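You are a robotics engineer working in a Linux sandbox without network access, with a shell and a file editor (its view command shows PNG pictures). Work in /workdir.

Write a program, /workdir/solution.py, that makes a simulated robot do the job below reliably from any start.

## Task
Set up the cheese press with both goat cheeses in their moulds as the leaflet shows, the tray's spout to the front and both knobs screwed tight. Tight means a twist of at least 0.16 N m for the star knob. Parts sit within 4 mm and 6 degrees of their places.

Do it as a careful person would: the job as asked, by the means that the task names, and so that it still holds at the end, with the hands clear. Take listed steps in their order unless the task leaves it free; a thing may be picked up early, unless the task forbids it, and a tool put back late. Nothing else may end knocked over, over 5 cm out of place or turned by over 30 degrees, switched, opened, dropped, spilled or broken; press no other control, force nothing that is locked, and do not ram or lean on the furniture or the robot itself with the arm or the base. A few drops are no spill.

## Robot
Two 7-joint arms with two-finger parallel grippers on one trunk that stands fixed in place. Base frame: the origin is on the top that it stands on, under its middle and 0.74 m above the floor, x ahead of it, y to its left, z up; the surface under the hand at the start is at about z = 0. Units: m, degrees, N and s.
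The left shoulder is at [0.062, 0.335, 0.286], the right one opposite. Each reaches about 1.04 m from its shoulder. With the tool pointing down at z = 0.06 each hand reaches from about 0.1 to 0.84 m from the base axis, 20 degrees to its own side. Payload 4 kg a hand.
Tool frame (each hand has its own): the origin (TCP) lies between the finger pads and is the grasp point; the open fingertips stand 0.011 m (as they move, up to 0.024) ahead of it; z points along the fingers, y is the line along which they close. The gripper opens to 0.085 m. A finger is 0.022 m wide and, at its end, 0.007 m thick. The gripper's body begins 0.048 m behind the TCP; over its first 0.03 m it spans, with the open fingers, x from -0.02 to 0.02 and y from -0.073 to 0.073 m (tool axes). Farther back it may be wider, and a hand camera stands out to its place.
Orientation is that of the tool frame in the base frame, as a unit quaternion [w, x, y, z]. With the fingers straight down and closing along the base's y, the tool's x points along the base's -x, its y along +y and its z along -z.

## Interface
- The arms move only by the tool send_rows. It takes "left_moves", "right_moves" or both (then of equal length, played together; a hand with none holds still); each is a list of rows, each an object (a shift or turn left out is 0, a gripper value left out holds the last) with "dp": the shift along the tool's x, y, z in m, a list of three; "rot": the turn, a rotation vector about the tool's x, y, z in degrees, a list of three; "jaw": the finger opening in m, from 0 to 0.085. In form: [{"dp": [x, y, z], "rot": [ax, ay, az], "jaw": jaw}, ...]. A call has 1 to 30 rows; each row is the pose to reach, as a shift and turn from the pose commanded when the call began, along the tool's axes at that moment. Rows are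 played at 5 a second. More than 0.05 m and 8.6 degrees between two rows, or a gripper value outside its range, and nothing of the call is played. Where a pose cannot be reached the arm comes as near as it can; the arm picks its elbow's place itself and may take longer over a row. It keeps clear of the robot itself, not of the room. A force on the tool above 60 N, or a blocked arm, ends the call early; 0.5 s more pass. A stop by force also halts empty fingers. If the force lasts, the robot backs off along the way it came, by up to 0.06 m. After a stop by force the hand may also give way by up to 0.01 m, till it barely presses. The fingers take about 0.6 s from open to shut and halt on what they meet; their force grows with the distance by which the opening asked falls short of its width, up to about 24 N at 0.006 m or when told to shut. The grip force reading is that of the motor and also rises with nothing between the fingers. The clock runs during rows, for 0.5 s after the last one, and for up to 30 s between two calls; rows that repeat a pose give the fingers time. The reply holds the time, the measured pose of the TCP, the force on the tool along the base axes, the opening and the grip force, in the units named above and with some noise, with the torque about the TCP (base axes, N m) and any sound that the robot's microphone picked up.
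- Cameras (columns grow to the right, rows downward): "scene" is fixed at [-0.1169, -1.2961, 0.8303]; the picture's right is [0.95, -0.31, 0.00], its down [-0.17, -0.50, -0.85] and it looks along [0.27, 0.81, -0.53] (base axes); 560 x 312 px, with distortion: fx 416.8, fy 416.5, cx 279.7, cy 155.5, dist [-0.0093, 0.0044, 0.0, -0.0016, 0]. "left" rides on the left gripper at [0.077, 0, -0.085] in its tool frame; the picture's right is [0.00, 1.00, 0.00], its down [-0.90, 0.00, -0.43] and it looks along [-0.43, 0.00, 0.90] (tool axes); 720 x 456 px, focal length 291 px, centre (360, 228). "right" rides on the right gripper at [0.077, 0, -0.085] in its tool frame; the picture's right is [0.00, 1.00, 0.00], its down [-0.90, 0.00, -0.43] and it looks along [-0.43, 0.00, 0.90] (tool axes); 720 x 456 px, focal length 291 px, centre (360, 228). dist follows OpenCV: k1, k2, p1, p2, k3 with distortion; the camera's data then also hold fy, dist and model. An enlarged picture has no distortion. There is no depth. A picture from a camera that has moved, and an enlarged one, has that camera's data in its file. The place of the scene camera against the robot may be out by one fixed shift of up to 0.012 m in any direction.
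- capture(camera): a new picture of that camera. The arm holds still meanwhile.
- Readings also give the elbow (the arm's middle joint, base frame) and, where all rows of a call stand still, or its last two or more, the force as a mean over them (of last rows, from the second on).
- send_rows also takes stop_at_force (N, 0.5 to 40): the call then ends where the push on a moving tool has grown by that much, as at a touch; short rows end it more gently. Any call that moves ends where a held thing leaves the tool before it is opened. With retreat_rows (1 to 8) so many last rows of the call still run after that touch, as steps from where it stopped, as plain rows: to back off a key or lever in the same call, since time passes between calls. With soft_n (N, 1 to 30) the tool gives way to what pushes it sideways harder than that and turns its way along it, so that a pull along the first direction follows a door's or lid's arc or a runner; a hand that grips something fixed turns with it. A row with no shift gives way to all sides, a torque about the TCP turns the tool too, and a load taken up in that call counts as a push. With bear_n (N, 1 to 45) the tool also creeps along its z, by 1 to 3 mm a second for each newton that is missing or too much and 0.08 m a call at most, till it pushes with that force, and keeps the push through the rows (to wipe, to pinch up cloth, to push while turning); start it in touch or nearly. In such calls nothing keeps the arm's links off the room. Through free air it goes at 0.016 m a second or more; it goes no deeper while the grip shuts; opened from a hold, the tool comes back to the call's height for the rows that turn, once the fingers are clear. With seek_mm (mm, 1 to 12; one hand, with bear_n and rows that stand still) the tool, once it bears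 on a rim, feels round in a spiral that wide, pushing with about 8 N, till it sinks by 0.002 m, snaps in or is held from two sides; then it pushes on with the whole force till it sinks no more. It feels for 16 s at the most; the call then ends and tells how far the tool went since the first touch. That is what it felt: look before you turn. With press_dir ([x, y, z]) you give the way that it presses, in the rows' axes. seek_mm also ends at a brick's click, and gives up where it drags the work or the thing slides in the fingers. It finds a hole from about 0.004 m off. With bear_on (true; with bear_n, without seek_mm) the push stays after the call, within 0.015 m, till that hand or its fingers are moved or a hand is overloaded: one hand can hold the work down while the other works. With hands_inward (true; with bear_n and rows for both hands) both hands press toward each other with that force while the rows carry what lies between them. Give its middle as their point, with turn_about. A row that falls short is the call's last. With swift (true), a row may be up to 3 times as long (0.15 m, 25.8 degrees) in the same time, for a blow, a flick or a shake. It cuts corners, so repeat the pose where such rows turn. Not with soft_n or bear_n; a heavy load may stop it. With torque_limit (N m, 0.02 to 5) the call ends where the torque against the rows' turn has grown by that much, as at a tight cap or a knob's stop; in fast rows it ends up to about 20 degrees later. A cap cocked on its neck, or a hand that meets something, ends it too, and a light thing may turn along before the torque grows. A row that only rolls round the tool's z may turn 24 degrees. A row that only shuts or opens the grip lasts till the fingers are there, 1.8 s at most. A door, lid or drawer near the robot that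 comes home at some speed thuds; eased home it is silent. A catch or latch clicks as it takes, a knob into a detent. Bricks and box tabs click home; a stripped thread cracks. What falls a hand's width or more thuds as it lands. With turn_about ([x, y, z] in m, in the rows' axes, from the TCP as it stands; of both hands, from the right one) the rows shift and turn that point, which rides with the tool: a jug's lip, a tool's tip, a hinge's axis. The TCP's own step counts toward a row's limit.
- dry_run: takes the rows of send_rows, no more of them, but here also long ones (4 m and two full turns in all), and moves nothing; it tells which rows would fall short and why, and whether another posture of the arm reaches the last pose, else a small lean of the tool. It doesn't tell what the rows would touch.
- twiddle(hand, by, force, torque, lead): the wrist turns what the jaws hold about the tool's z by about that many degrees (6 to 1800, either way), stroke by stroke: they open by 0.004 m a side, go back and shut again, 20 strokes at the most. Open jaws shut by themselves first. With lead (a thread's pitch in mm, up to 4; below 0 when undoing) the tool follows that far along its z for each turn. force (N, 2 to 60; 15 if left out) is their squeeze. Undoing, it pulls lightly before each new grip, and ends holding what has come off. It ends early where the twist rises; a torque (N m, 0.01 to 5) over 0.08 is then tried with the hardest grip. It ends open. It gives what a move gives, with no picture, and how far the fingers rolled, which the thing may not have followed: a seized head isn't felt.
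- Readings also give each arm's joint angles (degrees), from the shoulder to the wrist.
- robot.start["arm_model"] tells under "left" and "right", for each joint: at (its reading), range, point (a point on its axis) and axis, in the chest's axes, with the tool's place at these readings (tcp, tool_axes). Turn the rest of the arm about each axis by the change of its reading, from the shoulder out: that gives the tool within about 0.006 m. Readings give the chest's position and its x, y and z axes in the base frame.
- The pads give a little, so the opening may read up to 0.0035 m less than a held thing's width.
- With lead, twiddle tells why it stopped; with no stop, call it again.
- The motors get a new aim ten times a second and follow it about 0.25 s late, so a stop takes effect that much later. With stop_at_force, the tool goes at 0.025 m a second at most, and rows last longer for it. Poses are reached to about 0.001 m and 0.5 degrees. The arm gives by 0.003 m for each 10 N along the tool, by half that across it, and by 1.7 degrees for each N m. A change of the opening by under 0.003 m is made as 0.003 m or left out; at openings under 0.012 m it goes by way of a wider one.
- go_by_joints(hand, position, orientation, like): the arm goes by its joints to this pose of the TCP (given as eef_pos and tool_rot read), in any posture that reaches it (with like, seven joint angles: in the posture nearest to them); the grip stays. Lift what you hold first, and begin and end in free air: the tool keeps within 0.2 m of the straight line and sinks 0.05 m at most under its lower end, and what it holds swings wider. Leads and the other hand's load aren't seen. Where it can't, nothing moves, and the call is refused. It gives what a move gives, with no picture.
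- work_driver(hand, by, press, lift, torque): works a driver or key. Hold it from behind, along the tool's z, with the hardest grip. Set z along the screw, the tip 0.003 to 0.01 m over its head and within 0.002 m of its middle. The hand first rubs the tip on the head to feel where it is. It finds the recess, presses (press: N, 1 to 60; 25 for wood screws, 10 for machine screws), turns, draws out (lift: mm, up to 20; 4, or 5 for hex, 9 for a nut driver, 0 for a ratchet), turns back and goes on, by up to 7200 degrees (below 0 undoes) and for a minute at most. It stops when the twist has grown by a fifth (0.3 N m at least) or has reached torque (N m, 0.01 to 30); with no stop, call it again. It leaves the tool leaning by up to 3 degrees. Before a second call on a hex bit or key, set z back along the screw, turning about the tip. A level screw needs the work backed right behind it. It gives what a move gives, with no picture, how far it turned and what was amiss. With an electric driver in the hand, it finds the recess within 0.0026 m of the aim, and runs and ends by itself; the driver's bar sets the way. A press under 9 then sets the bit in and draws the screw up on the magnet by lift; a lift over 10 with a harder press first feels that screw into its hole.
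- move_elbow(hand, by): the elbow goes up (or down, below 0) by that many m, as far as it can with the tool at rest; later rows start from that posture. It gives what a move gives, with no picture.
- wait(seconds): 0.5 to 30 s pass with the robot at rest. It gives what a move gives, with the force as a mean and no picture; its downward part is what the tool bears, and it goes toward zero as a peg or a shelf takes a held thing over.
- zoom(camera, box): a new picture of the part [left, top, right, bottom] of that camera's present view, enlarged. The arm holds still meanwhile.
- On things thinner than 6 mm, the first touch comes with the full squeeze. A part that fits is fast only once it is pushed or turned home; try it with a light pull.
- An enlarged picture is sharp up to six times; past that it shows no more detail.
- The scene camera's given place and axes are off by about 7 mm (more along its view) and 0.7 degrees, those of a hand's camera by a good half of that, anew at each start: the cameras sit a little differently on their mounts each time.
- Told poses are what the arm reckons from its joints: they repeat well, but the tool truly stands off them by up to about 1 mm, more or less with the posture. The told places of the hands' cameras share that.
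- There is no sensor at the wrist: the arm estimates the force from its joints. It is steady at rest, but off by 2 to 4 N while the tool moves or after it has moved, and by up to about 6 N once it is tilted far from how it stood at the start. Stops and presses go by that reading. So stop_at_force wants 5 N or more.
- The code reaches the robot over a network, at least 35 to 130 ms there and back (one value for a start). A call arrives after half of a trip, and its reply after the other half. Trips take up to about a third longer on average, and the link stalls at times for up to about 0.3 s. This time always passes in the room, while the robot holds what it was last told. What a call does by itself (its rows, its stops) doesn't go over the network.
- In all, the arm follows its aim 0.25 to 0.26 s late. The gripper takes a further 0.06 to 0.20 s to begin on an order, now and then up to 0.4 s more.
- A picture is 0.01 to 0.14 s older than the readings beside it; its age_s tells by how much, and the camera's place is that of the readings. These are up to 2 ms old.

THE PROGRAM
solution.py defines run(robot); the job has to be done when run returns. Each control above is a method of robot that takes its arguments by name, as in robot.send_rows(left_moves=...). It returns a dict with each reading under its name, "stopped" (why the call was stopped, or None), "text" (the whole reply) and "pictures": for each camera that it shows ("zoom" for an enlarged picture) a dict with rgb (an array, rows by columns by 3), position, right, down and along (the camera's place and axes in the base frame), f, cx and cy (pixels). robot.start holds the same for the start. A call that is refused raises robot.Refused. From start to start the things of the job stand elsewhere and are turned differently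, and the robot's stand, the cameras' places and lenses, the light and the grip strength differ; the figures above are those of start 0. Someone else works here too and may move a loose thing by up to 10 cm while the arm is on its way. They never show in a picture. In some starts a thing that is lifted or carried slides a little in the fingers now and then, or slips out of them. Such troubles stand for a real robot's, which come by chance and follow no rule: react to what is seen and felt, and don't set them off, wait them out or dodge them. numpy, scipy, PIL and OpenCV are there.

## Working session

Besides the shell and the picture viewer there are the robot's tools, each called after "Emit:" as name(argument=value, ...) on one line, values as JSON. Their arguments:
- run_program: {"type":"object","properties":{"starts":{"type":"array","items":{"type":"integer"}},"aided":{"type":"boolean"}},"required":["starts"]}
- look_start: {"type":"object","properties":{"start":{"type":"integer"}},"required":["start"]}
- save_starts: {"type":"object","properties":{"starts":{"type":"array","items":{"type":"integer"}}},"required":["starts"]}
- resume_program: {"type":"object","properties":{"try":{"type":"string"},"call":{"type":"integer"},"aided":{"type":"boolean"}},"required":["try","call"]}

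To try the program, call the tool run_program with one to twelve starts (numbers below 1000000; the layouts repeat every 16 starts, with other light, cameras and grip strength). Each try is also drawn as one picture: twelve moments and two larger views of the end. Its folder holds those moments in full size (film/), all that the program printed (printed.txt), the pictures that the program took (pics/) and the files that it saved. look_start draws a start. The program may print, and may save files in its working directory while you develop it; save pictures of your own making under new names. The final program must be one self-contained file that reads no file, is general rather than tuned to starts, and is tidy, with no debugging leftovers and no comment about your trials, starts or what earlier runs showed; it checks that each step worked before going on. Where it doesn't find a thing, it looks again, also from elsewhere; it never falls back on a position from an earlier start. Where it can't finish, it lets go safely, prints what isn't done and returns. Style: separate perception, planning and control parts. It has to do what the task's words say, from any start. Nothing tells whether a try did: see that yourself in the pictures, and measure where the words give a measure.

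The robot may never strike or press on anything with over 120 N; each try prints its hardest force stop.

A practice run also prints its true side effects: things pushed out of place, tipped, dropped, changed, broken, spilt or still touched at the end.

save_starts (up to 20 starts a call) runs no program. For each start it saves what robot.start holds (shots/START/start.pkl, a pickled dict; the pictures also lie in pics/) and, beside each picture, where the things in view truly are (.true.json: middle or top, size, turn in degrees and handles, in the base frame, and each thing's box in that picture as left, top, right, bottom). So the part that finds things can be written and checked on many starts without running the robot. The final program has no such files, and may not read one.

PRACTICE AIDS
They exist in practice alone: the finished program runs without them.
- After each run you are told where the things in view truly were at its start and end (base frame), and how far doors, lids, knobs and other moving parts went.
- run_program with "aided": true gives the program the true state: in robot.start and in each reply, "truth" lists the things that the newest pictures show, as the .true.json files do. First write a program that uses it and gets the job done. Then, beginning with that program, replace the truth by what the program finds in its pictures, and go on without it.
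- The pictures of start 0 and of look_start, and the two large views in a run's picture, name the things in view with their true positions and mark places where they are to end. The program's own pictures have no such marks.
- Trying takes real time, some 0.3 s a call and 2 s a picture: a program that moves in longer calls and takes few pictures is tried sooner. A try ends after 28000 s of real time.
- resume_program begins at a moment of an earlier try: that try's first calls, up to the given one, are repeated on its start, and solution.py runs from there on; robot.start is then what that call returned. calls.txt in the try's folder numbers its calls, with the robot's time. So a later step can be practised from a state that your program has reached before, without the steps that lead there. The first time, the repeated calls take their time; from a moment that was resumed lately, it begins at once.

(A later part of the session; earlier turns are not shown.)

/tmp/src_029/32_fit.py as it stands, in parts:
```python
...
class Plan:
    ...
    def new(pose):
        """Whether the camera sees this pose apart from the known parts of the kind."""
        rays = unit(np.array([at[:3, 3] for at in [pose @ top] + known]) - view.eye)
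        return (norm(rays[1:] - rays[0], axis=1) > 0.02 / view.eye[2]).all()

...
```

View /tmp/s65.png

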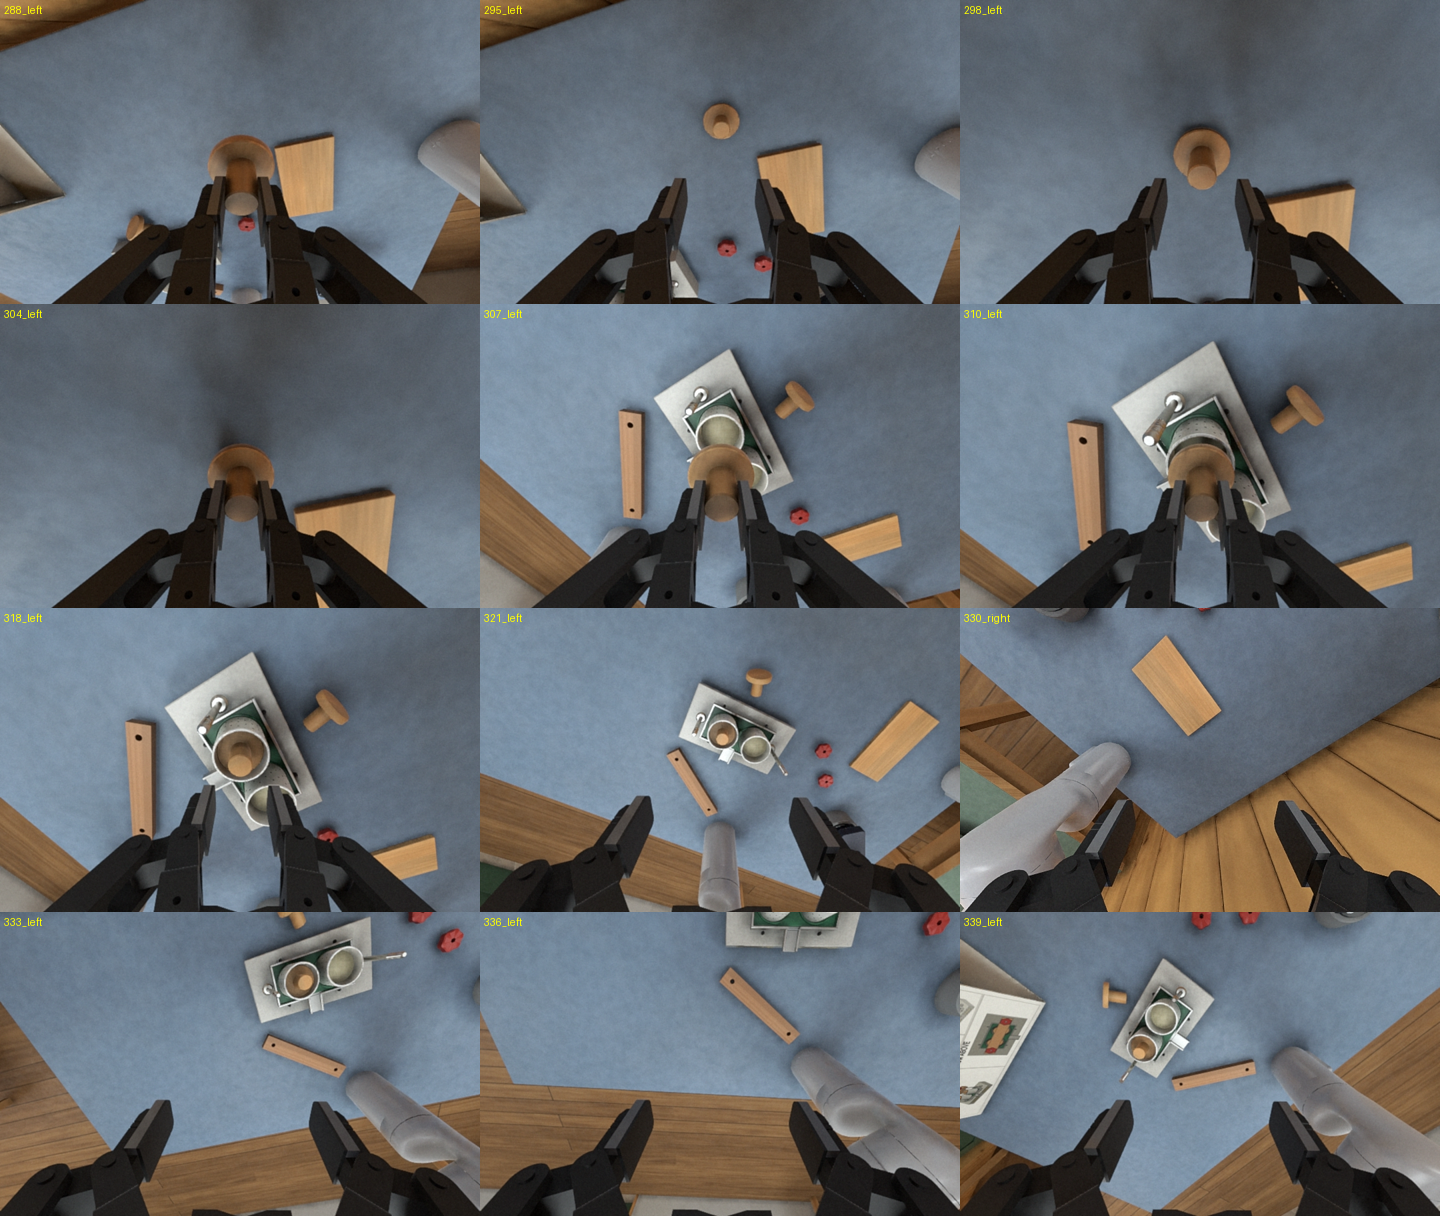

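```bash
cd /workdir; python3 - <<'E'
from PIL import Image, ImageDraw
d='runs/029_start65/pics/'
n=['217_right','231_left','233_left','241_left','246_left','249_left','254_left','258_left','260_left','268_left','273_left','276_left','278_left','285_left']
W,H=400,253
im=Image.new('RGB',(W*4,H*4))
for i,k in enumerate(n):
    p=Image.open(d+k+'.png').convert('RGB').resize((W,H)); ImageDraw.Draw(p).text((4,4),k,fill='yellow'); im.paste(p,(i%4*W,i//4*H))
im.save('/tmp/s65b.png')
E
wc -l src/*.py; grep -n "^def \|^class \|^    def " src/50*.py src/60*.py | cut -c1-150
```

```text
    18 src/00_head.py
   180 src/10_geometry.py
   317 src/20_parts.py
   115 src/30_perception.py
   423 src/32_fit.py
   231 src/35_scene.py
   433 src/40_planning.py
   214 src/50_control.py
   432 src/60_job.py
  2363 total
src/50_control.py:11:class Setback(Exception):
src/50_control.py:15:def paced(leg, step, swing):
src/50_control.py:28:class Rig:
src/50_control.py:31:    def __init__(self, robot):
src/50_control.py:35:    def call(self, control, **arguments):
src/50_control.py:44:class Arm:
src/50_control.py:47:    def __init__(self, rig, name, reach, table):
src/50_control.py:55:    def reading(self, name):
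src/50_control.py:59:    def pose(self):
src/50_control.py:64:    def opening(self):
src/50_control.py:68:    def joints(self):
src/50_control.py:72:    def twist(self):
src/50_control.py:76:    def overhead(self):
src/50_control.py:79:    def view(self, picture):
src/50_control.py:82:    def look(self):
src/50_control.py:85:    def rows(self, poses, jaw=None):
src/50_control.py:95:    def send(self, rows, control="send_rows", **options):
src/50_control.py:98:    def can_follow(self, legs):
src/50_control.py:106:    def play(self, poses, jaw=None, **options):
src/50_control.py:109:    def follow(self, legs, jaw=None):
src/50_control.py:127:    def mind_elbow(self):
src/50_control.py:136:    def pass_through(self, poses, jaw):
src/50_control.py:147:    def back_off(self, poses):
src/50_control.py:152:    def move(self, goal, jaw=None):
src/50_control.py:155:    def rise_to(self, z):
src/50_control.py:160:    def roll_to(self, twist):
src/50_control.py:170:    def raise_elbow(self):
src/50_control.py:185:    def align(self, goal):
src/50_control.py:192:    def feel_towards(self, goal, force):
src/50_control.py:200:    def set_jaw(self, opening):
src/50_control.py:203:    def grips(self, kind):
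src/50_control.py:209:    def screw(self, angle, torque):
src/60_job.py:11:class Job:
src/60_job.py:12:    def __init__(self, robot):
src/60_job.py:24:    def make_room(self, arm, legs):
src/60_job.py:36:    def travel(self, arm, goal, jaw=None, onward=()):
src/60_job.py:51:    def look_round(self, lookouts, limit):
src/60_job.py:63:    def search(self, found, lookouts, limit):
src/60_job.py:68:    def survey(self):
src/60_job.py:84:    def calibrate(self, arm):
src/60_job.py:104:    def approach(self, picks):
src/60_job.py:120:    def come_over(self, kind):
src/60_job.py:140:    def close_on(self, arm, pose, hover, kind):
src/60_job.py:147:    def take(self, kind):
src/60_job.py:174:    def check_load(self, arm, view):
src/60_job.py:183:    def carry_to(self, arm, placings):
src/60_job.py:192:    def sight_seat(self, arm, index):
src/60_job.py:209:    def insert(self, arm, index, planned):
src/60_job.py:233:    def let_go(self, arm):
src/60_job.py:241:    def confirm(self, arm, thing, index):
src/60_job.py:261:    def set_down(self, arm, pose):
src/60_job.py:268:    def put_aside(self, arm):
src/60_job.py:279:    def deliver(self, arm):
src/60_job.py:293:    def screw_down(self, arm, index):
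src/60_job.py:313:    def turn_knob(self, index):
src/60_job.py:339:    def tighten(self):
src/60_job.py:353:    def recover(self):
src/60_job.py:371:    def persist(self, step, attempts=4):
src/60_job.py:383:    def fit_one(self, kind):
src/60_job.py:392:    def assemble(self):
src/60_job.py:406:    def clear_hands(self):
src/60_job.py:419:    def left_undone(self):
src/60_job.py:424:def run(robot):
```

View /tmp/s65b.png

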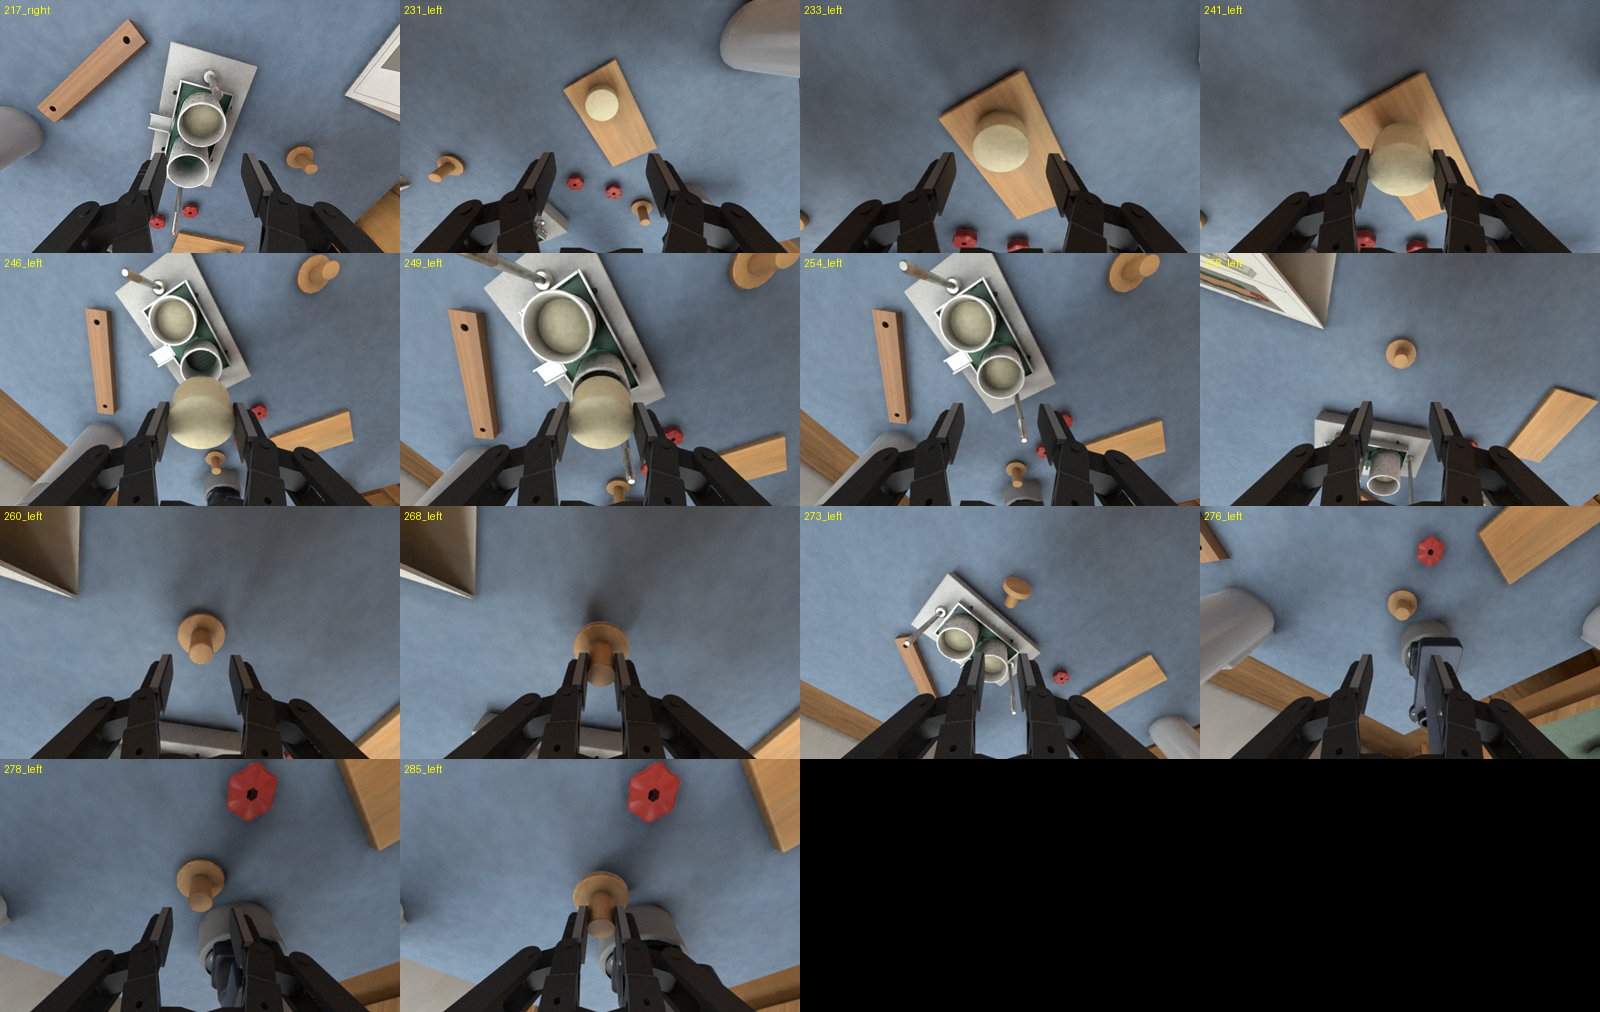

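```bash
cd /workdir; cat src/40_planning.py
```

```text
# ----------------------------------------------------------------------------
# Planning
# ----------------------------------------------------------------------------

OPEN = 0.085
MAX_TWIST = 160
STROKE = 240        # degrees through which a hand rolls on a knob
TRAVEL = 0.178      # height at which the fingertips, or a load's underside, cross the table
WALL = 0.02         # how far a hand may stand out over a far edge of the table
TILTS = (0, -8, 8, -16, 16, -24, 24)        # of a hand against a part that stands
STEEP = (-35, 35, -45, 45, -55, 55, -65, 65)    # and against one that is to be stood up


class Reach:
    """Where an arm can go with its elbow up. Twist is 0 with the camera on the far side."""

    def __init__(self, start, name):
        model = start["arm_model"][name]
        chest = frame(start["chest position"], np.transpose(start["chest axes"]))
        joints = carry(chest, model["point"])
        self.shoulder = np.r_[joints[0, :2], joints[1, 2]]
        self.upper = norm(joints[3] - joints[1])
        self.fore = norm(joints[5] - joints[3])
        self.hand = norm(carry(chest, model["tcp"]) - joints[5])
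        bends = np.cos(np.radians(model["range"][3]))
        self.longest, self.shortest = np.sqrt(
            self.upper ** 2 + self.fore ** 2 + 2 * self.upper * self.fore * bends)
        self.wrist_bend = model["range"][5][1]
        self.swing_sense = np.sign(model["axis"][0][2])
        self.roll_sense = -np.sign(np.dot(model["axis"][6], model["tool_axes"][2]))

    def wrist(self, pose):
        return pose[:3, 3] - self.hand * pose[:3, 2] - self.shoulder

    def azimuth(self, pose):
        x, y, _ = self.wrist(pose)
        return np.degrees(np.arctan2(y, x))

    def twist(self, pose, near=0.0):
        return near + wrap(yaw_of(pose) - self.azimuth(pose) - 180 - near)

    def twisted(self, position, twist):
        """The upright pose with this twist."""
        return tool_pose(position, self.azimuth(tool_pose(position, 0)) + 180 + twist)

    def station(self, azimuth, radius, z, twist=0.0):
        return self.twisted(carry(upright(*self.shoulder[:2], z, azimuth), (radius, 0, 0)), twist)

    def margin(self, pose):
        """About how far, in m, the pose lies inside the arm's range."""
        wrist = self.wrist(pose)
        span, level = norm(wrist), norm(wrist[:2])
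        cosine = (span ** 2 + self.fore ** 2 - self.upper ** 2) / (2 * span * self.fore)
        rise = np.arctan2(wrist[2], level) - np.arccos(np.clip(cosine, -1, 1))
        forearm = np.r_[np.cos(rise) * wrist[:2] / level, np.sin(rise)]
        bend = np.degrees(np.arccos(np.clip(forearm @ pose[:3, 2], -1, 1)))
        return min(span - self.shortest, self.longest - span, (self.wrist_bend - bend) * 2 * MM,
                   level - 0.13)

    def lowered(self, pose):
        """The pose, or, where that is too far away, the highest one under it that is not."""
        while self.margin(pose) < 0.008 and norm(self.wrist(pose)[:2]) > 0.4 and pose[2, 3] > 0:
            pose = raised(pose, -0.005)
        return pose

    def crossing(self, start, twist, goal, bow=0.0):
        """Poses from start to goal that pass round the shoulder and spare the wrist's end stop."""
        yaws = [self.azimuth(start) + twist, self.azimuth(goal) + self.twist(goal)]
        leans = [upright(yaw=-yaw - 180) @ pose for yaw, pose in zip(yaws, (start, goal))]
        radii = [norm(pose[:2, 3] - self.shoulder[:2]) for pose in (start, goal)]
        poses = []
        for share in np.linspace(0, 1, 19):
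            spot = start[:3, 3] + share * (goal[:3, 3] - start[:3, 3])
            out = spot[:2] - self.shoulder[:2]
            radius = max(norm(out), min(np.interp(share, (0, 1), radii), 0.27))
            spot[:2] = self.shoulder[:2] + unit(out) * (radius + bow * np.sin(np.pi * share))
            yaw = np.interp(share, (0, 1), yaws) + 180
            rotation = turn((0, 0, yaw)) @ blend(*leans, share)[:3, :3]
            poses.append(self.lowered(frame(spot, rotation)))
        return poses


def arm_gap(reach, pose, other_reach, other_pose):
    """Level distance between two arms, each taken as the line from its shoulder to its hand."""
    lines = [np.linspace(arm.shoulder[:2], at[:2, 3], 12)
             for arm, at in ((reach, pose), (other_reach, other_pose))]
    return norm(lines[0][:, None] - lines[1], axis=2).min()


def effort(arm, pose):
    """About how many seconds an arm takes to a pose."""
    return max(gap(pose, arm.pose) / 0.2, abs(arm.reach.twist(pose) - arm.twist) / 40)


def in_line(pose, other):
    """Whether a hand passes close by the other pose on its way down to this one."""
    return gap(withdrawn(pose, other[2, 3]), other) < 0.025


def hold_on(kind, yaw, tilt, offset=None):
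    """The tool's pose in the frame of a part that it holds, tilted about its closing line."""
    grip, sine, cosine = kind.grip, abs(np.sin(np.radians(tilt))), np.cos(np.radians(tilt))
    lowest = grip.tips * (0.55 if tilt in STEEP else 1)
    offset = grip.offsets[0] if offset is None else offset
    pads = tool_pose((0, 0, (lowest + 11 * sine + 7 * cosine) * MM), yaw)
    return (pads @ frame((-offset * MM, 0, 0), turn((0, tilt + grip.lean, 0)))
            @ frame((0, 0, 0.007 - fingertip(grip.width * MM))))


def hold_of(load):
    """The tool's pose on its load. Where the rods fix the hand's lean, the part levels itself."""
    hold = inv(load.pose)
    tilt = turn_between(hold, hold_on(load.kind, yaw_of(hold), 0))
    if load.kind.grip.lean and norm(tilt) < 6:
        return frame(rotation=turn(hold[:3, :3] @ tilt)) @ hold
    return hold


def turned_alike(pose, kind):
    """The poses that a part's symmetry makes as good as this one."""
    step = kind.period if kind.period > 90 else 15
    return [pose @ upright(yaw=yaw) for yaw in np.arange(0, 360, step)]


def holds_on(thing):
    """The holds on a loose part, each with the poses of the tool that give it."""
    kind = thing.kind
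    if thing.lying:
        holds = [hold_on(kind, yaw, tilt) for yaw, tilt in product((0, 180), STEEP)]
        balls = hand_balls(kind.grip.release * MM)
        return [(hold, [thing.pose @ hold]) for hold in holds
                if lean_of(thing.pose @ hold) > 110 and underside(hold, balls) > 0.001]
    holds = [hold_on(kind, *way) for way in product(kind.grip.yaws, TILTS, kind.grip.offsets)]
    return [(hold, [pose @ hold for pose in turned_alike(thing.pose, kind)]) for hold in holds]


def bulk(opening, load=None):
    """Balls in the tool frame that fill out the hand and outline its load."""
    if load is None:
        return hand_balls(opening)
    return np.vstack([hand_balls(opening), np.pad(load.body, ((0, 0), (0, 1)))])


def swept(poses, balls):
    """The middles and radii of the balls at all of these poses."""
    middles = np.vstack([carry(pose, balls[:, :3]) for pose in poses])
    return middles, np.tile(balls[:, 3], len(poses))


def underside(pose, balls):
    """The height of the lowest point of a hand."""
    return (carry(pose, balls[:, :3])[:, 2] - balls[:, 3]).min()


def travel_height(pose, balls):
    """The height of the TCP at which everything on a hand clears the press."""
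    return TRAVEL + pose[2, 3] - underside(pose, balls)


def overhead(reach, pose, balls):
    """The pose over a working pose that the hand comes to and looks from."""
    return reach.lowered(withdrawn(pose, max(travel_height(pose, balls), pose[2, 3] + 0.02)))


def best_first(options):
    """Sorts tuples that begin with a cost, and leaves out those whose cost is infinite."""
    feasible = [option for option in options if option[0] < np.inf]
    return sorted(feasible, key=lambda option: option[0])


@dataclass
class Pick:
    """A way to take a part."""
    cost: float
    arm: object
    thing: Thing
    pose: np.ndarray    # of the tool
    hold: np.ndarray    # of the tool in the part's frame
    place: np.ndarray   # of the tool at the seat; None where the part has to be put aside first


class Planner:
    """Chooses where to look from, which hand takes a part and how, and the ways between."""

    def __init__(self, scene, arms):
        self.scene = scene
        self.arms = arms
        self.failures = []  # arms, the poses at which they had no luck, and the cost of a repeat

    def other(self, arm):
        return self.arms[arm is self.arms[0]]

    # Costs

    def over_edge(self, poses, balls):
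        points, radii = swept(poses, balls)
        return (self.scene.table.overhang(points)[1] + radii).max()

    def crowding(self, poses, balls, least, ample, without=None, wall=WALL):
        """A cost for each thing that the balls come nearer to than is ample; inf under `least`."""
        points, radii = swept(poses, balls)
        over_edge = self.over_edge(poses, balls)
        if over_edge > wall or (points[:, 2] - radii).min() < -0.001:
            return np.inf
        cost = max(over_edge + 0.02, 0) / 0.02
        for thing in self.scene.things(without):
            near = norm(points[:, :2] - thing.pose[:2, 3], axis=1) < thing.kind.radius * MM + 0.1
            room = (thing.distance(points[near]) - radii[near]).min(initial=1)
            cost += np.inf if room < least else 3 * max(1 - room / ample, 0) ** 2
        return cost

    def ill_luck(self, arm, pose):
        """A cost for being like the poses that have failed."""
        def likeness(failed):
            return np.exp(-(norm(turn_between(pose, failed)) / 18) ** 2)

        return sum(0.5 + (tried is arm) * cost * likeness(failed)
                   for tried, failed, cost in self.failures if in_line(pose, failed))

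    def stance(self, arm, pose, opening, lift, without=None):
        """What it costs to work at a pose, and to come to it from `lift` above."""
        margin = min(arm.reach.margin(pose), arm.reach.margin(raised(pose, lift)))
        twist, balls = abs(arm.reach.twist(pose)), hand_balls(opening)
        if margin < 0.006 or twist > MAX_TWIST:
            return np.inf
        top = overhead(arm.reach, pose, balls)
        column = [blend(pose, top, share ** 2) for share in np.linspace(0, 1, 8)]
        trespass = max(0.33 - norm(pose[:2, 3] - self.other(arm).reach.shoulder[:2]), 0)
        return (2 * max(1 - margin / 0.05, 0) + (twist / MAX_TWIST) ** 4 + 12 * trespass
                + self.ill_luck(arm, pose) + self.crowding(column, balls, 0.0015, 0.02, without))

    # Ways

    def route(self, arm, goal, pick=None):
        """Legs up, across and down from where the arm is, or from a pick; None without a way."""
        start, twist, load = arm.pose, arm.twist, arm.load
        if pick:
            start, load = pick.pose, pick.thing.at(inv(pick.hold))
            twist = arm.reach.twist(start)
        balls = bulk(OPEN, load)
        wall = max(WALL, self.over_edge([start], balls) + 0.003)
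        lowest = max(max(pose[2, 3], travel_height(pose, balls)) for pose in (start, goal))
        best, best_cost = None, np.inf
        for rise, bow in product((0, 0.06, 0.12, 0.18), (0, -0.05, -0.1, 0.1)):
            cost = 6 * rise + 4 * abs(bow)
            if cost < best_cost:
                poses = arm.reach.crossing(withdrawn(start, lowest + rise), twist,
                                           withdrawn(goal, lowest + rise), bow)
                cost += self.crowding(poses[1:], balls, 0.004, 0.025, pick and pick.thing, wall)
                if cost < best_cost and min(map(arm.reach.margin, poses[1:-1])) > 0:
                    best, best_cost = poses, cost
        return best and [[start, best[0]], best, [best[-1], goal]]

    def in_the_open(self, pose):
        """Whether a hand here is well clear of the walls and of the mast."""
        return self.scene.table.wall_room(pose[:3, 3]) > 0.13 and norm(pose[:2, 3]) > 0.2

    def parkings(self, arm, poses):
        """Better places than its own for the other arm to wait while this one passes the poses."""
        idle = self.other(arm)

        def room(spot):
            return min(arm_gap(arm.reach, pose, idle.reach, spot) for pose in poses)

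        def cost(spot):
            over_edge = max(self.scene.table.overhang(spot[None, :3, 3])[0, 0] + 0.1, 0)
            return 0.15 * over_edge + 0.003 * effort(idle, spot) - min(room(spot), 0.4)

        present = room(idle.pose)
        if present > 0.3:
            return []
        spots = [idle.reach.station(azimuth, 0.26, 0.42) for azimuth in range(-110, 111, 10)]
        return sorted((spot for spot in spots if self.in_the_open(spot)
                       and room(spot) > present + 0.02), key=cost)

    # Places to look from

    def lookouts(self):
        """(cost, arm, pose) for the places to look for parts from, the most promising first."""
        table, options = self.scene.table, []
        interest, tall = table.interest(), self.scene.fixtures + self.scene.press
        for arm, azimuth, radius, twist in product(self.arms, range(-108, 109, 18),
                                                   (0.26, 0.38, 0.5), (-120, -60, 0, 60, 120)):
            pose = arm.reach.station(azimuth, radius, 0.36, twist)
            if (arm.reach.margin(pose) > 0.01 and self.in_the_open(pose) and not arm.load
                    and table.overhang(pose[None, :3, 3])[0, 0] < 0.08):
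                gain = interest[table.covered(Sight(arm.camera, pose, OPEN), tall)].sum()
                other = self.other(arm)
                in_the_way = arm_gap(arm.reach, pose, other.reach, other.pose) < 0.3
                options.append((-gain / (6 + effort(arm, pose) + 4 * in_the_way), arm, pose))
        return best_first(options)

    def close_lookouts(self, thing, offsets, merit):
        """(cost, arm, pose) for places at these offsets from a thing, by what shows from there."""
        options = []
        for arm, offset, twist in product(self.arms, offsets, range(-150, 151, 30)):
            pose = arm.reach.twisted(carry(levelled(thing.pose, 0.21), (*offset, 0)), twist)
            if (arm.reach.margin(pose) > 0.01 and self.in_the_open(pose) and not arm.load
                    and self.crowding([pose], hand_balls(OPEN), 0.02, 0.02) < np.inf):
                options.append((0.02 * effort(arm, pose) - merit(Sight(arm.camera, pose, OPEN)),
                                arm, pose))
        return best_first(options)

    def base_lookouts(self):
        """The places that show the base and a long face of it."""
        base = self.scene.base

        def merit(sight):
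            return sight.shows(base.outline).mean() * max(
                face_in_view(sight, base, side, self.scene.things(base)) for side in (-1, 1))

        offsets = product((-0.1, 0, 0.1), (-0.3, -0.22, -0.14, 0.14, 0.22, 0.3))
        return self.close_lookouts(base, offsets, merit)

    def part_lookouts(self, thing):
        """The places that show a part, past the press, to a camera that can measure it."""
        def merit(sight):
            shown = unhidden(sight, thing.outline, self.scene.press).mean()
            return 2 * shown if sight.camera.calibrated else -np.inf

        return self.close_lookouts(thing, product((-0.08, 0, 0.08), repeat=2), merit)

    def calibration_poses(self, arm, thing):
        """Poses over a thing that differ in turn, height and place; None if there is no room."""
        x, y = thing.pose[:2, 3] - arm.reach.shoulder[:2]
        radius, sense = np.clip(np.hypot(x, y), 0.28, 0.6), 1 if arm.twist < 0 else -1
        poses = [arm.reach.station(np.degrees(np.arctan2(y, x) + sense * aside / radius), radius, z,
                                   sense * twist)
                 for aside, z, twist in ((0, 0.21, -100), (0.1, 0.3, -30), (-0.08, 0.2, 30),
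                                         (0, 0.29, 100))]
        outline = carry(thing.pose, thing.kind.shape.points)
        shown = min(Sight(arm.camera, pose, OPEN).shows(outline).mean() for pose in poses)
        usable = (shown > 0.4 and min(map(arm.reach.margin, poses)) > 0.005
                  and self.crowding(poses, hand_balls(OPEN), 0.015, 0.015) < 2)
        return poses if usable else None

    def sighting(self, arm, pose):
        """A pose over this one, or beside that, from which the base shows past the load."""
        balls = bulk(OPEN, arm.load)
        above = overhead(arm.reach, pose, balls)
        outline = carry(self.scene.base.pose, BASE.shape.points)

        def cost(pose):
            sight = Sight(arm.camera, pose, arm.opening)
            screens = [arm.load.moved(pose), *self.scene.fitted.values()]
            shown = unhidden(sight, outline, screens, 2 * MM).mean()
            return (self.stance(arm, pose, OPEN, 0) + self.crowding([pose], balls, 0, 0.02)
                    + 5 * gap(pose, above) + gap(pose, arm.pose) - 20 * min(shown, 0.28))

        shifts = [(0, 0, 0), (-0.08, 0, 0)] + [(0, y, 0) for y in (-0.11, 0.11, -0.16, 0.16)]
        return min((above @ frame(shift) for shift in shifts), key=cost)

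    # Taking and setting down

    def placings(self, arm, kind, hold, seats):
        """(cost, key, tool pose) for each way to set a held part on the seats, the best first."""
        options = []
        for key, seat in seats:
            lift = max(TRAVEL - 0.01 - seat[2, 3], 0.02) if seat[2, 3] > 0.02 else 0.08
            for pose in turned_alike(seat, kind):
                cost = self.stance(arm, pose @ hold, kind.grip.release * MM, lift)
                options.append((cost, key, pose @ hold))
        return best_first(options)

    def seatings(self, arm, kind, hold):
        """The ways to set a held part into the press."""
        if tilted(hold) or norm(hold[:2, 3]) > (kind.grip.offsets[0] + 25) * MM:
            return []
        seats = [(index, raised(self.scene.seat(kind, index), kind.grip.drop * MM))
                 for index in self.scene.free_seats(kind)]
        return self.placings(arm, kind, hold, seats)

    def asides(self, arm, kind, hold):
        """The ways to put a held part on the table, where a hand that can seat it can take it."""
        table, things = self.scene.table, self.scene.things()
        regrips = list(product(self.arms, [hold_on(kind, yaw, 0) for yaw in kind.grip.yaws]))
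        regrips = [(taker, regrip) for taker, regrip in regrips
                   if self.seatings(taker, kind, regrip)] or regrips
        spots = table.spots[table.bare]
        rooms = np.min([norm(spots[:, None] - table.spots[~table.bare], axis=2).min(1)]
                       + [thing.distance(spots + (0, 0, 0.01)) for thing in things], axis=0)
        options = []
        for spot, room in zip(spots, rooms - kind.radius * MM):
            pose = tool_pose(spot + (0, 0, 0.05), 0)
            margin = min(arm.reach.margin(pose),
                         max(taker.reach.margin(pose) for taker, _ in regrips))
            if room > 0.005 and margin > 0.02:
                options.append((0.03 * gap(pose, arm.pose) - min(room, 0.06) - min(margin, 0.08)
                                + 0.4 * max(0.18 - spot[0], 0), spot))
        chosen = []
        for _, spot in best_first(options):
            if len(chosen) < 5 and all(norm(spot - other) > 0.05 for other in chosen):
                chosen.append(spot)
        yaws = range(0, int(kind.period), 45) if kind.period > 90 else (0,)
        seats = [[(None, upright(*spot, yaw))] for spot in chosen for yaw in yaws]
        return best_first(
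            (cost + onward, None, pose) for seat in seats
            for onward, _, _ in best_first(way for taker, regrip in regrips
                                           for way in self.placings(taker, kind, regrip, seat))[:1]
            for cost, _, pose in self.placings(arm, kind, hold, seat))

    def picks(self, kind):
        """The ways to take a loose part of this kind, the best first."""
        options, lift = [], max(kind.height - kind.grip.tips + 20, 50) * MM
        for arm, thing in product(self.arms, self.scene.of_kind(kind)):
            for hold, poses in holds_on(thing):
                seatings = self.seatings(arm, kind, hold)
                onward, _, place = seatings[0] if seatings else (38 - lean_of(hold) / 6, None, None)
                for pose in poses:
                    cost = (self.stance(arm, pose, kind.grip.opening * MM, lift, thing) + onward
                            + 0.1 * effort(arm, pose) - 2 * thing.merit - 30 * thing.perched
                            + 15 * (not arm.camera.calibrated) + 12 * (1 + pose[2, 2]))
                    options.append(Pick(cost, arm, thing, pose, hold, place))
        return sorted((pick for pick in options if pick.cost < np.inf), key=lambda pick: pick.cost)

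    def turnings(self, knob):
        """(cost, arm, tool pose) for the ways to take hold of a knob on its rod."""
        hold = hold_on(KNOB, 0, 0)
        return best_first(
            (cost + 0.4 * effort(arm, pose) + 15 * (not arm.camera.calibrated), arm, pose)
            for arm in self.arms
            for cost, _, pose in self.placings(arm, KNOB, hold, [(None, knob.pose)]))

    def roll_range(self, arm):
        """The twists between which a hand on a knob can roll freely."""
        def free(twist):
            pose = arm.reach.twisted(arm.pose[:3, 3], twist)
            return self.crowding([pose], hand_balls(KNOB.grip.opening * MM), 0.0015, 0.02) < np.inf

        return [[arm.twist, *takewhile(free, np.linspace(arm.twist, end, 12))][-1]
                for end in (-STROKE / 2, STROKE / 2)]
```

```bash
cd /workdir; cat src/60_job.py
```

```text
# ----------------------------------------------------------------------------
# The job
# ----------------------------------------------------------------------------

TORQUE = 0.25       # N m, with a margin over what counts as tight
RUN_DOWN = 1920     # degrees by which a knob is screwed on, which leaves it just short of the beam


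class Job:
    def __init__(self, robot):
        rig = Rig(robot)
        reaches = {name: Reach(robot.start, name) for name in ("left", "right")}
        self.scene = Scene([reach.shoulder for reach in reaches.values()])
        self.arms = [Arm(rig, name, reach, self.scene.table) for name, reach in reaches.items()]
        self.planner = Planner(self.scene, self.arms)
        self.first_views = [arm.view(robot.start["pictures"][arm.name]) for arm in self.arms]
        self.turned = [0.0] * KNOB.count
        self.tight = False

    # Getting about

    def make_room(self, arm, legs):
        """Takes the other arm out of the way of this route."""
        idle = self.planner.other(arm)
        spots = self.planner.parkings(arm, [pose for leg in legs for pose in leg[::3]])
        if spots:
            idle.raise_elbow()
        for spot in spots[:6]:
            way = self.planner.route(idle, spot)
            if way and idle.can_follow(way):
                idle.follow(way)
                return

    def travel(self, arm, goal, jaw=None, onward=()):
        """Goes to a pose. False, without going, if it or the legs onward are out of reach."""
        arm.raise_elbow()
        legs, onward = self.planner.route(arm, goal), list(onward)
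        if legs:
            self.make_room(arm, [*legs, *onward])
        if not legs or not arm.can_follow([*legs, *onward]):
            _dbg("no way", arm.name, bool(legs), (goal[:3, 3] / MM).round(), round(arm.reach.twist(goal)))
            self.planner.failures.append((arm, goal, 12))
            return False
        arm.follow(legs, jaw)
        return True

    # Finding things

    def look_round(self, lookouts, limit):
        """Gives views from the best places that `lookouts` offers, each well away from the rest."""
        eyes = []
        for _ in range(limit):
            fresh = [(arm, pose) for _, arm, pose in lookouts()
                     if all(gap(pose @ CAMERA_MOUNT, eye) > 0.06 for eye in eyes)]
            arm = next((arm for arm, pose in fresh[:12] if self.travel(arm, pose, OPEN)), None)
            if arm is None:
                return
            eyes.append(arm.pose @ CAMERA_MOUNT)
            yield arm.look()

    def search(self, found, lookouts, limit):
        views = self.look_round(lookouts, limit)
        while not found() and (view := next(views, None)):
            self.scene.absorb(view)

    def survey(self):
        """Finds the base, its front, the leaflet and, if they show, all the parts."""
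        scene, planner = self.scene, self.planner
        for view in self.first_views:
            scene.table.absorb(view)
        while self.first_views:
            scene.absorb(self.first_views.pop(0))
        self.search(lambda: scene.complete() and scene.leaflet, planner.lookouts, 5)
        self.search(lambda: scene.base, planner.lookouts, 8)
        if not scene.base:
            raise Setback("the press was not found")
        self.search(lambda: scene.front_known, planner.base_lookouts, 8)
        if not scene.front_known:
            scene.base = None
            raise Setback("the front of the press was not found")

    def calibrate(self, arm):
        """Measures how a hand's camera sits, on the base or else on the largest part in reach."""
        scene = self.scene
        for thing in [scene.base] + sorted(scene.loose, key=lambda thing: -thing.kind.radius):
            poses = self.planner.calibration_poses(arm, thing)
            if poses and self.travel(arm, poses[0], OPEN, pairwise(poses)):
                views = [arm.look()]
                for pose in poses[1:]:
                    arm.move(pose)
                    views.append(arm.look())
                scene.absorb(views[1])
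                target = min(scene.things(scene.robot), key=lambda other: (
                    other.kind is not thing.kind, gap(other.pose, thing.pose)))
                if calibrate(views, target, scene.things(target)):
                    scene.absorb(views[1])
                    return
        raise Setback(f"the {arm.name} camera could not be calibrated")

    # Taking a part

    def approach(self, picks):
        """Brings a hand over the first of these picks that it can carry out, and looks down."""
        for pick in picks[:6]:
            arm = pick.arm
            if not arm.camera.calibrated:
                self.calibrate(arm)
                return None
            above = overhead(arm.reach, pick.pose, bulk(OPEN))
            onward = [[above, pick.pose]]
            if pick.place is not None:
                onward += self.planner.route(arm, pick.place, pick) or []
            if self.travel(arm, above, pick.thing.kind.grip.opening * MM, onward):
                self.scene.absorb(arm.look())
                return arm
        return None

    def come_over(self, kind):
        """Brings a hand over a part of this kind, following it if it has moved; gives the pick."""
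        arm = None
        for _ in range(6):
            picks = self.planner.picks(kind)
            if not picks:
                self.scene.table.looks[:] = 0
                self.scene.upset.add(kind)
                self.search(lambda: self.planner.picks(kind), self.planner.lookouts, 8)
                arm, picks = None, self.planner.picks(kind)
            if not picks:
                break
            for pick in picks:
                if (pick.arm is arm and pick.cost < picks[0].cost + 2.5
                        and in_line(pick.pose, arm.pose)
                        and norm(turn_between(pick.pose, arm.pose)) < 7.8):
                    return pick
            arm = self.approach(picks)
        raise Setback(f"no {kind.name} was found within reach")

    def close_on(self, arm, pose, hover, kind):
        """Lowers the open fingers round a part, from the pose shifted by `hover`."""
        arm.move(shifted(pose, hover))
        if arm.feel_towards(pose, 8) and arm.pose[2, 3] > pose[2, 3] + 0.003:
            raise Setback(f"the fingers met something on the way to the {kind.name}")
        arm.align(pose)

    def take(self, kind):
        pick = self.come_over(kind)
        arm, grip = pick.arm, kind.grip
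        self.planner.failures.append((arm, pick.pose, 3))
        hover = MM * (np.array([0, 0, 2 * kind.radius]) if pick.thing.lying
                      else (kind.height - grip.tips + 12) * pick.thing.pose[:3, 2])
        above = withdrawn(pick.pose, max(arm.pose[2, 3], pick.pose[2, 3] + hover[2]))
        arm.follow([[arm.pose, above], [above, shifted(pick.pose, hover)]])
        thing = settle(arm.look(), pick.thing, self.scene.things(pick.thing))
        self.scene.loose.remove(pick.thing)
        if thing is None:
            raise Setback(f"the {kind.name} is no longer there")
        _dbg("settle", kind.name, round(thing.merit, 2), (thing.pose[:3, 3] / MM).round(1), round(yaw_of(thing.pose), 1), ((thing.pose - pick.thing.pose)[:2, 3] / MM).round(1))
        self.scene.loose.append(thing)
        self.close_on(arm, thing.pose @ inv(pick.thing.pose) @ pick.pose, hover, kind)
        arm.set_jaw(grip.squeeze * MM)
        if not arm.grips(kind):
            raise Setback(f"the fingers did not close on the {kind.name}")
        arm.load = thing.moved(inv(arm.pose))
        arm.load.pose[1, 3] = 0  # the jaws centre it
        if arm.feel_towards(raised(arm.pose, 0.025), 12):
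            self.let_go(arm)
            raise Setback(f"the {kind.name} does not come free")
        self.scene.take_up(thing)
        self.check_load(arm, arm.look())
        self.planner.failures.pop()

    def check_load(self, arm, view):
        """Measures how the part lies in the fingers."""
        pose = held_pose(view, arm.load) if arm.grips(arm.load.kind) else None
        if pose is None:
            raise Setback(f"the {arm.load.kind.name} is not in the fingers as it should be")
        arm.load.pose = pose

    # Setting a part down

    def carry_to(self, arm, placings):
        """Carries the load to the first of these places that can be reached; gives key and pose."""
        for _, key, pose in placings[:6]:
            above = overhead(arm.reach, pose, bulk(OPEN, arm.load))
            halt = above if key is None else self.planner.sighting(arm, pose)
            if self.travel(arm, halt, None, [[halt, above], [above, pose]]):
                return key, pose
        return None, None

    def sight_seat(self, arm, index):
        """Measures load and seat in one picture, and gives the tool pose that joins them."""
        scene, kind, view = self.scene, arm.load.kind, arm.look()
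        self.check_load(arm, view)
        load = arm.load.moved(view.tool)
        if not scene.track_press(view, [load]):
            raise Setback("the press is not in view")
        support = scene.support(kind, index)
        pose = None if support is scene.base else scene.measure(view, support, 0.6, [load])
        if pose is not None:
            support.pose = levelled(pose, support.pose[2, 3])
        seat = raised(scene.seat(kind, index), kind.grip.drop * MM)
        goal = facing(seat, yaw_of(load.pose), kind) @ hold_of(arm.load)
        if tilted(goal) or self.planner.stance(arm, goal, arm.opening, 0.03) == np.inf:
            raise Setback(f"the {kind.name} has shifted too far in the fingers")
        return goal

    def insert(self, arm, index, planned):
        """Lowers the load from overhead onto its seat. True if it went home."""
        grip = arm.load.kind.grip
        hover = (grip.entry - grip.drop + 7) * MM
        goal = self.sight_seat(arm, index)
        if gap(goal, planned) > 0.02:
            raise Setback("the press has moved")
        arm.move(at_height(goal, max(arm.pose[2, 3], goal[2, 3] + hover)))
        for offset in ((0, 0, 0), (0, 0, 0), (1, 0, 0), (-1, 0, 0), (0, 1, 0), (0, -1, 0)):
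            for _ in range(3):
                arm.move(raised(goal, hover))
                goal = self.sight_seat(arm, index)
                if gap(goal, arm.pose) < 0.003:
                    break
            aim = goal @ frame(np.array(offset) * 1.2 * MM)
            arm.align(raised(aim, hover - 0.003))
            touched = arm.feel_towards(raised(aim, -0.004 * (not grip.drop)), 6)
            height = (arm.pose[2, 3] - goal[2, 3]) / MM
            _dbg("insert", arm.load.kind.name, touched, round(height, 1), ((arm.pose - goal)[:2, 3] / MM).round(1))
            if height < 2:
                return True
        arm.move(raised(goal, hover))
        return False

    def let_go(self, arm):
        """Opens the fingers and takes them up; gives the part where it was let go."""
        thing = arm.load.moved(arm.pose)
        arm.set_jaw(thing.kind.grip.release * MM)
        arm.load = None
        arm.move(overhead(arm.reach, raised(arm.pose, 0.02), bulk(OPEN)))
        return thing

    def confirm(self, arm, thing, index):
        """Checks in pictures that a part that was let go sits on its seat."""
        scene, kind, pose = self.scene, thing.kind, None
        z = scene.seat(kind, index)[2, 3] - (lead(self.turned[index]) if kind is KNOB else 0)

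        def seated():
            return thing.at(at_height(facing(scene.seat(kind, index), yaw_of(thing.pose), kind), z))

        further = self.look_round(lambda: self.planner.part_lookouts(seated()), 4)
        for view in chain([arm.look()], further):
            scene.track_press(view, [seated()])
            seen = scene.measure(view, seated(), 2.0)
            pose = pose if seen is None else seen
            if seen is not None and sits(seated(), seen):
                scene.fitted[kind, index] = thing.at(levelled(seen, z))
                return
        if pose is not None:
            scene.loose.append(thing.at(levelled(pose, pose[2, 3])))
        raise Setback(f"the {kind.name} does not sit on its seat")

    def set_down(self, arm, pose):
        """Lowers the load towards a tool pose till it bears, and lets go of it."""
        arm.move(at_height(pose, min(pose[2, 3] + 0.025, arm.pose[2, 3])))
        arm.feel_towards(raised(pose, -0.004), 5)
        thing = self.let_go(arm)
        self.scene.loose.append(thing.at(levelled(thing.pose, 0)))

    def put_aside(self, arm):
        """Stands the load on a free spot of the table, to be taken anew."""
        kind = arm.load.kind
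        _, pose = self.carry_to(arm, self.planner.asides(arm, kind, inv(arm.load.pose)))
        if pose is None:
            raise Setback(f"there is no room to put the {kind.name} down")
        spot = levelled(pose @ arm.load.pose, 0)
        with suppress(Setback):
            self.check_load(arm, arm.look())
        self.set_down(arm, spot @ inv(arm.load.pose))

    def deliver(self, arm):
        kind = arm.load.kind
        index, pose = self.carry_to(arm, self.planner.seatings(arm, kind, hold_of(arm.load)))
        if pose is None or not self.insert(arm, index, pose):
            self.put_aside(arm)
            return
        if kind is KNOB:
            self.turned[index] = 0.0
            with suppress(Setback):
                self.screw_down(arm, index)
        self.confirm(arm, self.let_go(arm), index)

    # Tightening

    def screw_down(self, arm, index):
        """Runs a knob down to the beam or, once there, a stroke further. True if it is tight."""
        low, high = self.planner.roll_range(arm)
        goal = max(RUN_DOWN, self.turned[index] + STROKE)
        top = raised(arm.pose, lead(self.turned[index]))
        while self.turned[index] < goal - 20:
            if not arm.grips(KNOB) or arm.twist < low + 30:
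                arm.roll_to(high)
                place = raised(top, -lead(self.turned[index]))[:3, 3]
                if norm(arm.pose[:3, 3] - place) > 0.002:
                    arm.move(frame(place, arm.pose[:3, :3]))
            stroke = np.clip(arm.twist - low, 10, goal - self.turned[index])
            angle, tight = arm.screw(stroke, TORQUE)
            self.turned[index] += angle
            if tight:
                return True
            if angle < 10:
                raise Setback("a knob does not turn")
        return False

    def turn_knob(self, index):
        """Screws a knob a little further down. True if it has come tight."""
        scene, knob = self.scene, self.scene.fitted[KNOB, index]
        for _, arm, pose in self.planner.turnings(knob)[:6]:
            if not arm.camera.calibrated:
                self.calibrate(arm)
            above = overhead(arm.reach, raised(pose, 0.02), bulk(OPEN))
            if self.travel(arm, above, KNOB.grip.opening * MM, [[above, pose]]):
                break
        else:
            raise Setback("a knob is out of reach")
        view = arm.look()
        seen = scene.measure(view, knob, 1.5) if scene.track_press(view) else None
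        if seen is None or gap(pose, knob.pose) > 0.02:
            raise Setback("a knob is not where it was")
        knob.pose = levelled(seen, seen[2, 3])
        pose = facing(knob.pose, yaw_of(pose), KNOB) @ hold_on(KNOB, 0, 0)
        self.close_on(arm, pose, (0, 0, 0.02), KNOB)
        before = self.turned[index]
        tight = self.screw_down(arm, index)
        knob.pose = raised(knob.pose, -lead(self.turned[index] - before))
        arm.move(overhead(arm.reach, raised(arm.pose, 0.02), bulk(OPEN)))
        if tight and knob.pose[2, 3] > scene.fitted[BEAM, 0].pose[2, 3] + (BEAM.height + 4) * MM:
            raise Setback("a knob has jammed above the beam")
        return tight

    def tighten(self):
        """Tightens the knobs by turns, which keeps the beam level, till both hold in a row."""
        self.planner.failures.clear()
        held = False
        for visit in range(16):
            holds = self.persist(lambda: self.turn_knob((visit + 1) % 2))
            if held and holds:
                self.tight = True
                return
            held = holds
        raise Setback("the knobs do not come tight")

    # The whole

    def recover(self):
        """After a setback: takes low hands up, looks anew, and searches for a load that is lost."""
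        for arm in self.arms:
            lost = arm.load and not arm.grips(arm.load.kind)
            low = arm.pose[2, 3] < travel_height(arm.pose, bulk(OPEN, arm.load)) - 0.005
            if lost:
                site, arm.load = arm.load.at(levelled(arm.pose @ arm.load.pose, 0.03)), None
                self.scene.upset.add(site.kind)
            if not arm.load and (lost or low):
                arm.set_jaw(min(arm.opening + 0.014, OPEN))
            if low:
                arm.move(arm.overhead)
            if not arm.load and (lost or low):
                self.scene.absorb(arm.look())
            if lost:
                self.search(lambda: self.scene.enough(site.kind),
                            lambda: self.planner.part_lookouts(site), 3)

    def persist(self, step, attempts=4):
        """Carries out a step, and after a setback tries it again."""
        for _ in range(attempts):
            try:
                return step()
            except Setback as setback:
                _dbg("SETBACK", setback)
                trouble = setback
                with suppress(Setback):
                    self.recover()
        raise trouble

    def fit_one(self, kind):
        """Takes a part and sets it in; a grip that fails twice is given up for a new one."""
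        carrier = next((arm for arm in self.arms if arm.load), None)
        if carrier:
            self.put_aside(carrier)
        self.take(kind)
        carrier = next(arm for arm in self.arms if arm.load)
        self.persist(lambda: carrier.load and self.deliver(carrier), 2)

    def assemble(self):
        self.persist(self.survey, 2)
        for arm in sorted(self.arms, key=lambda arm: gap(arm.pose, self.scene.base.pose)):
            with suppress(Setback):
                self.persist(lambda: self.calibrate(arm), 1)
        for kind in PARTS:
            self.planner.failures.clear()
            for _ in range(6 + 2 * kind.count):
                if self.scene.free_seats(kind):
                    self.persist(lambda: self.fit_one(kind), 6)
            if self.scene.free_seats(kind):
                raise Setback(f"a {kind.name} could not be fitted")
        self.tighten()

    def clear_hands(self):
        """Puts down what is still held, and takes both hands up and away from the work."""
        for arm in self.arms:
            with suppress(Setback):
                if arm.load:
                    self.persist(lambda: arm.load and self.put_aside(arm), 2)
            with suppress(Setback):
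                for _ in range(4):
                    if arm.load and arm.feel_towards(raised(arm.pose, -0.1), 5):
                        self.let_go(arm)
            with suppress(Setback):
                arm.rise_to(0.33)

    def left_undone(self):
        missing = [f"{kind.name} not fitted" for kind in PARTS for _ in self.scene.free_seats(kind)]
        return missing + ["knobs not tight"] * (not self.tight)


def run(robot):
    job = Job(robot)
    try:
        job.assemble()
    except Setback as setback:
        print(f"Not done ({setback}): {', '.join(job.left_undone())}.")
    else:
        print("The press is set up and both knobs are tight.")
    job.clear_hands()
```

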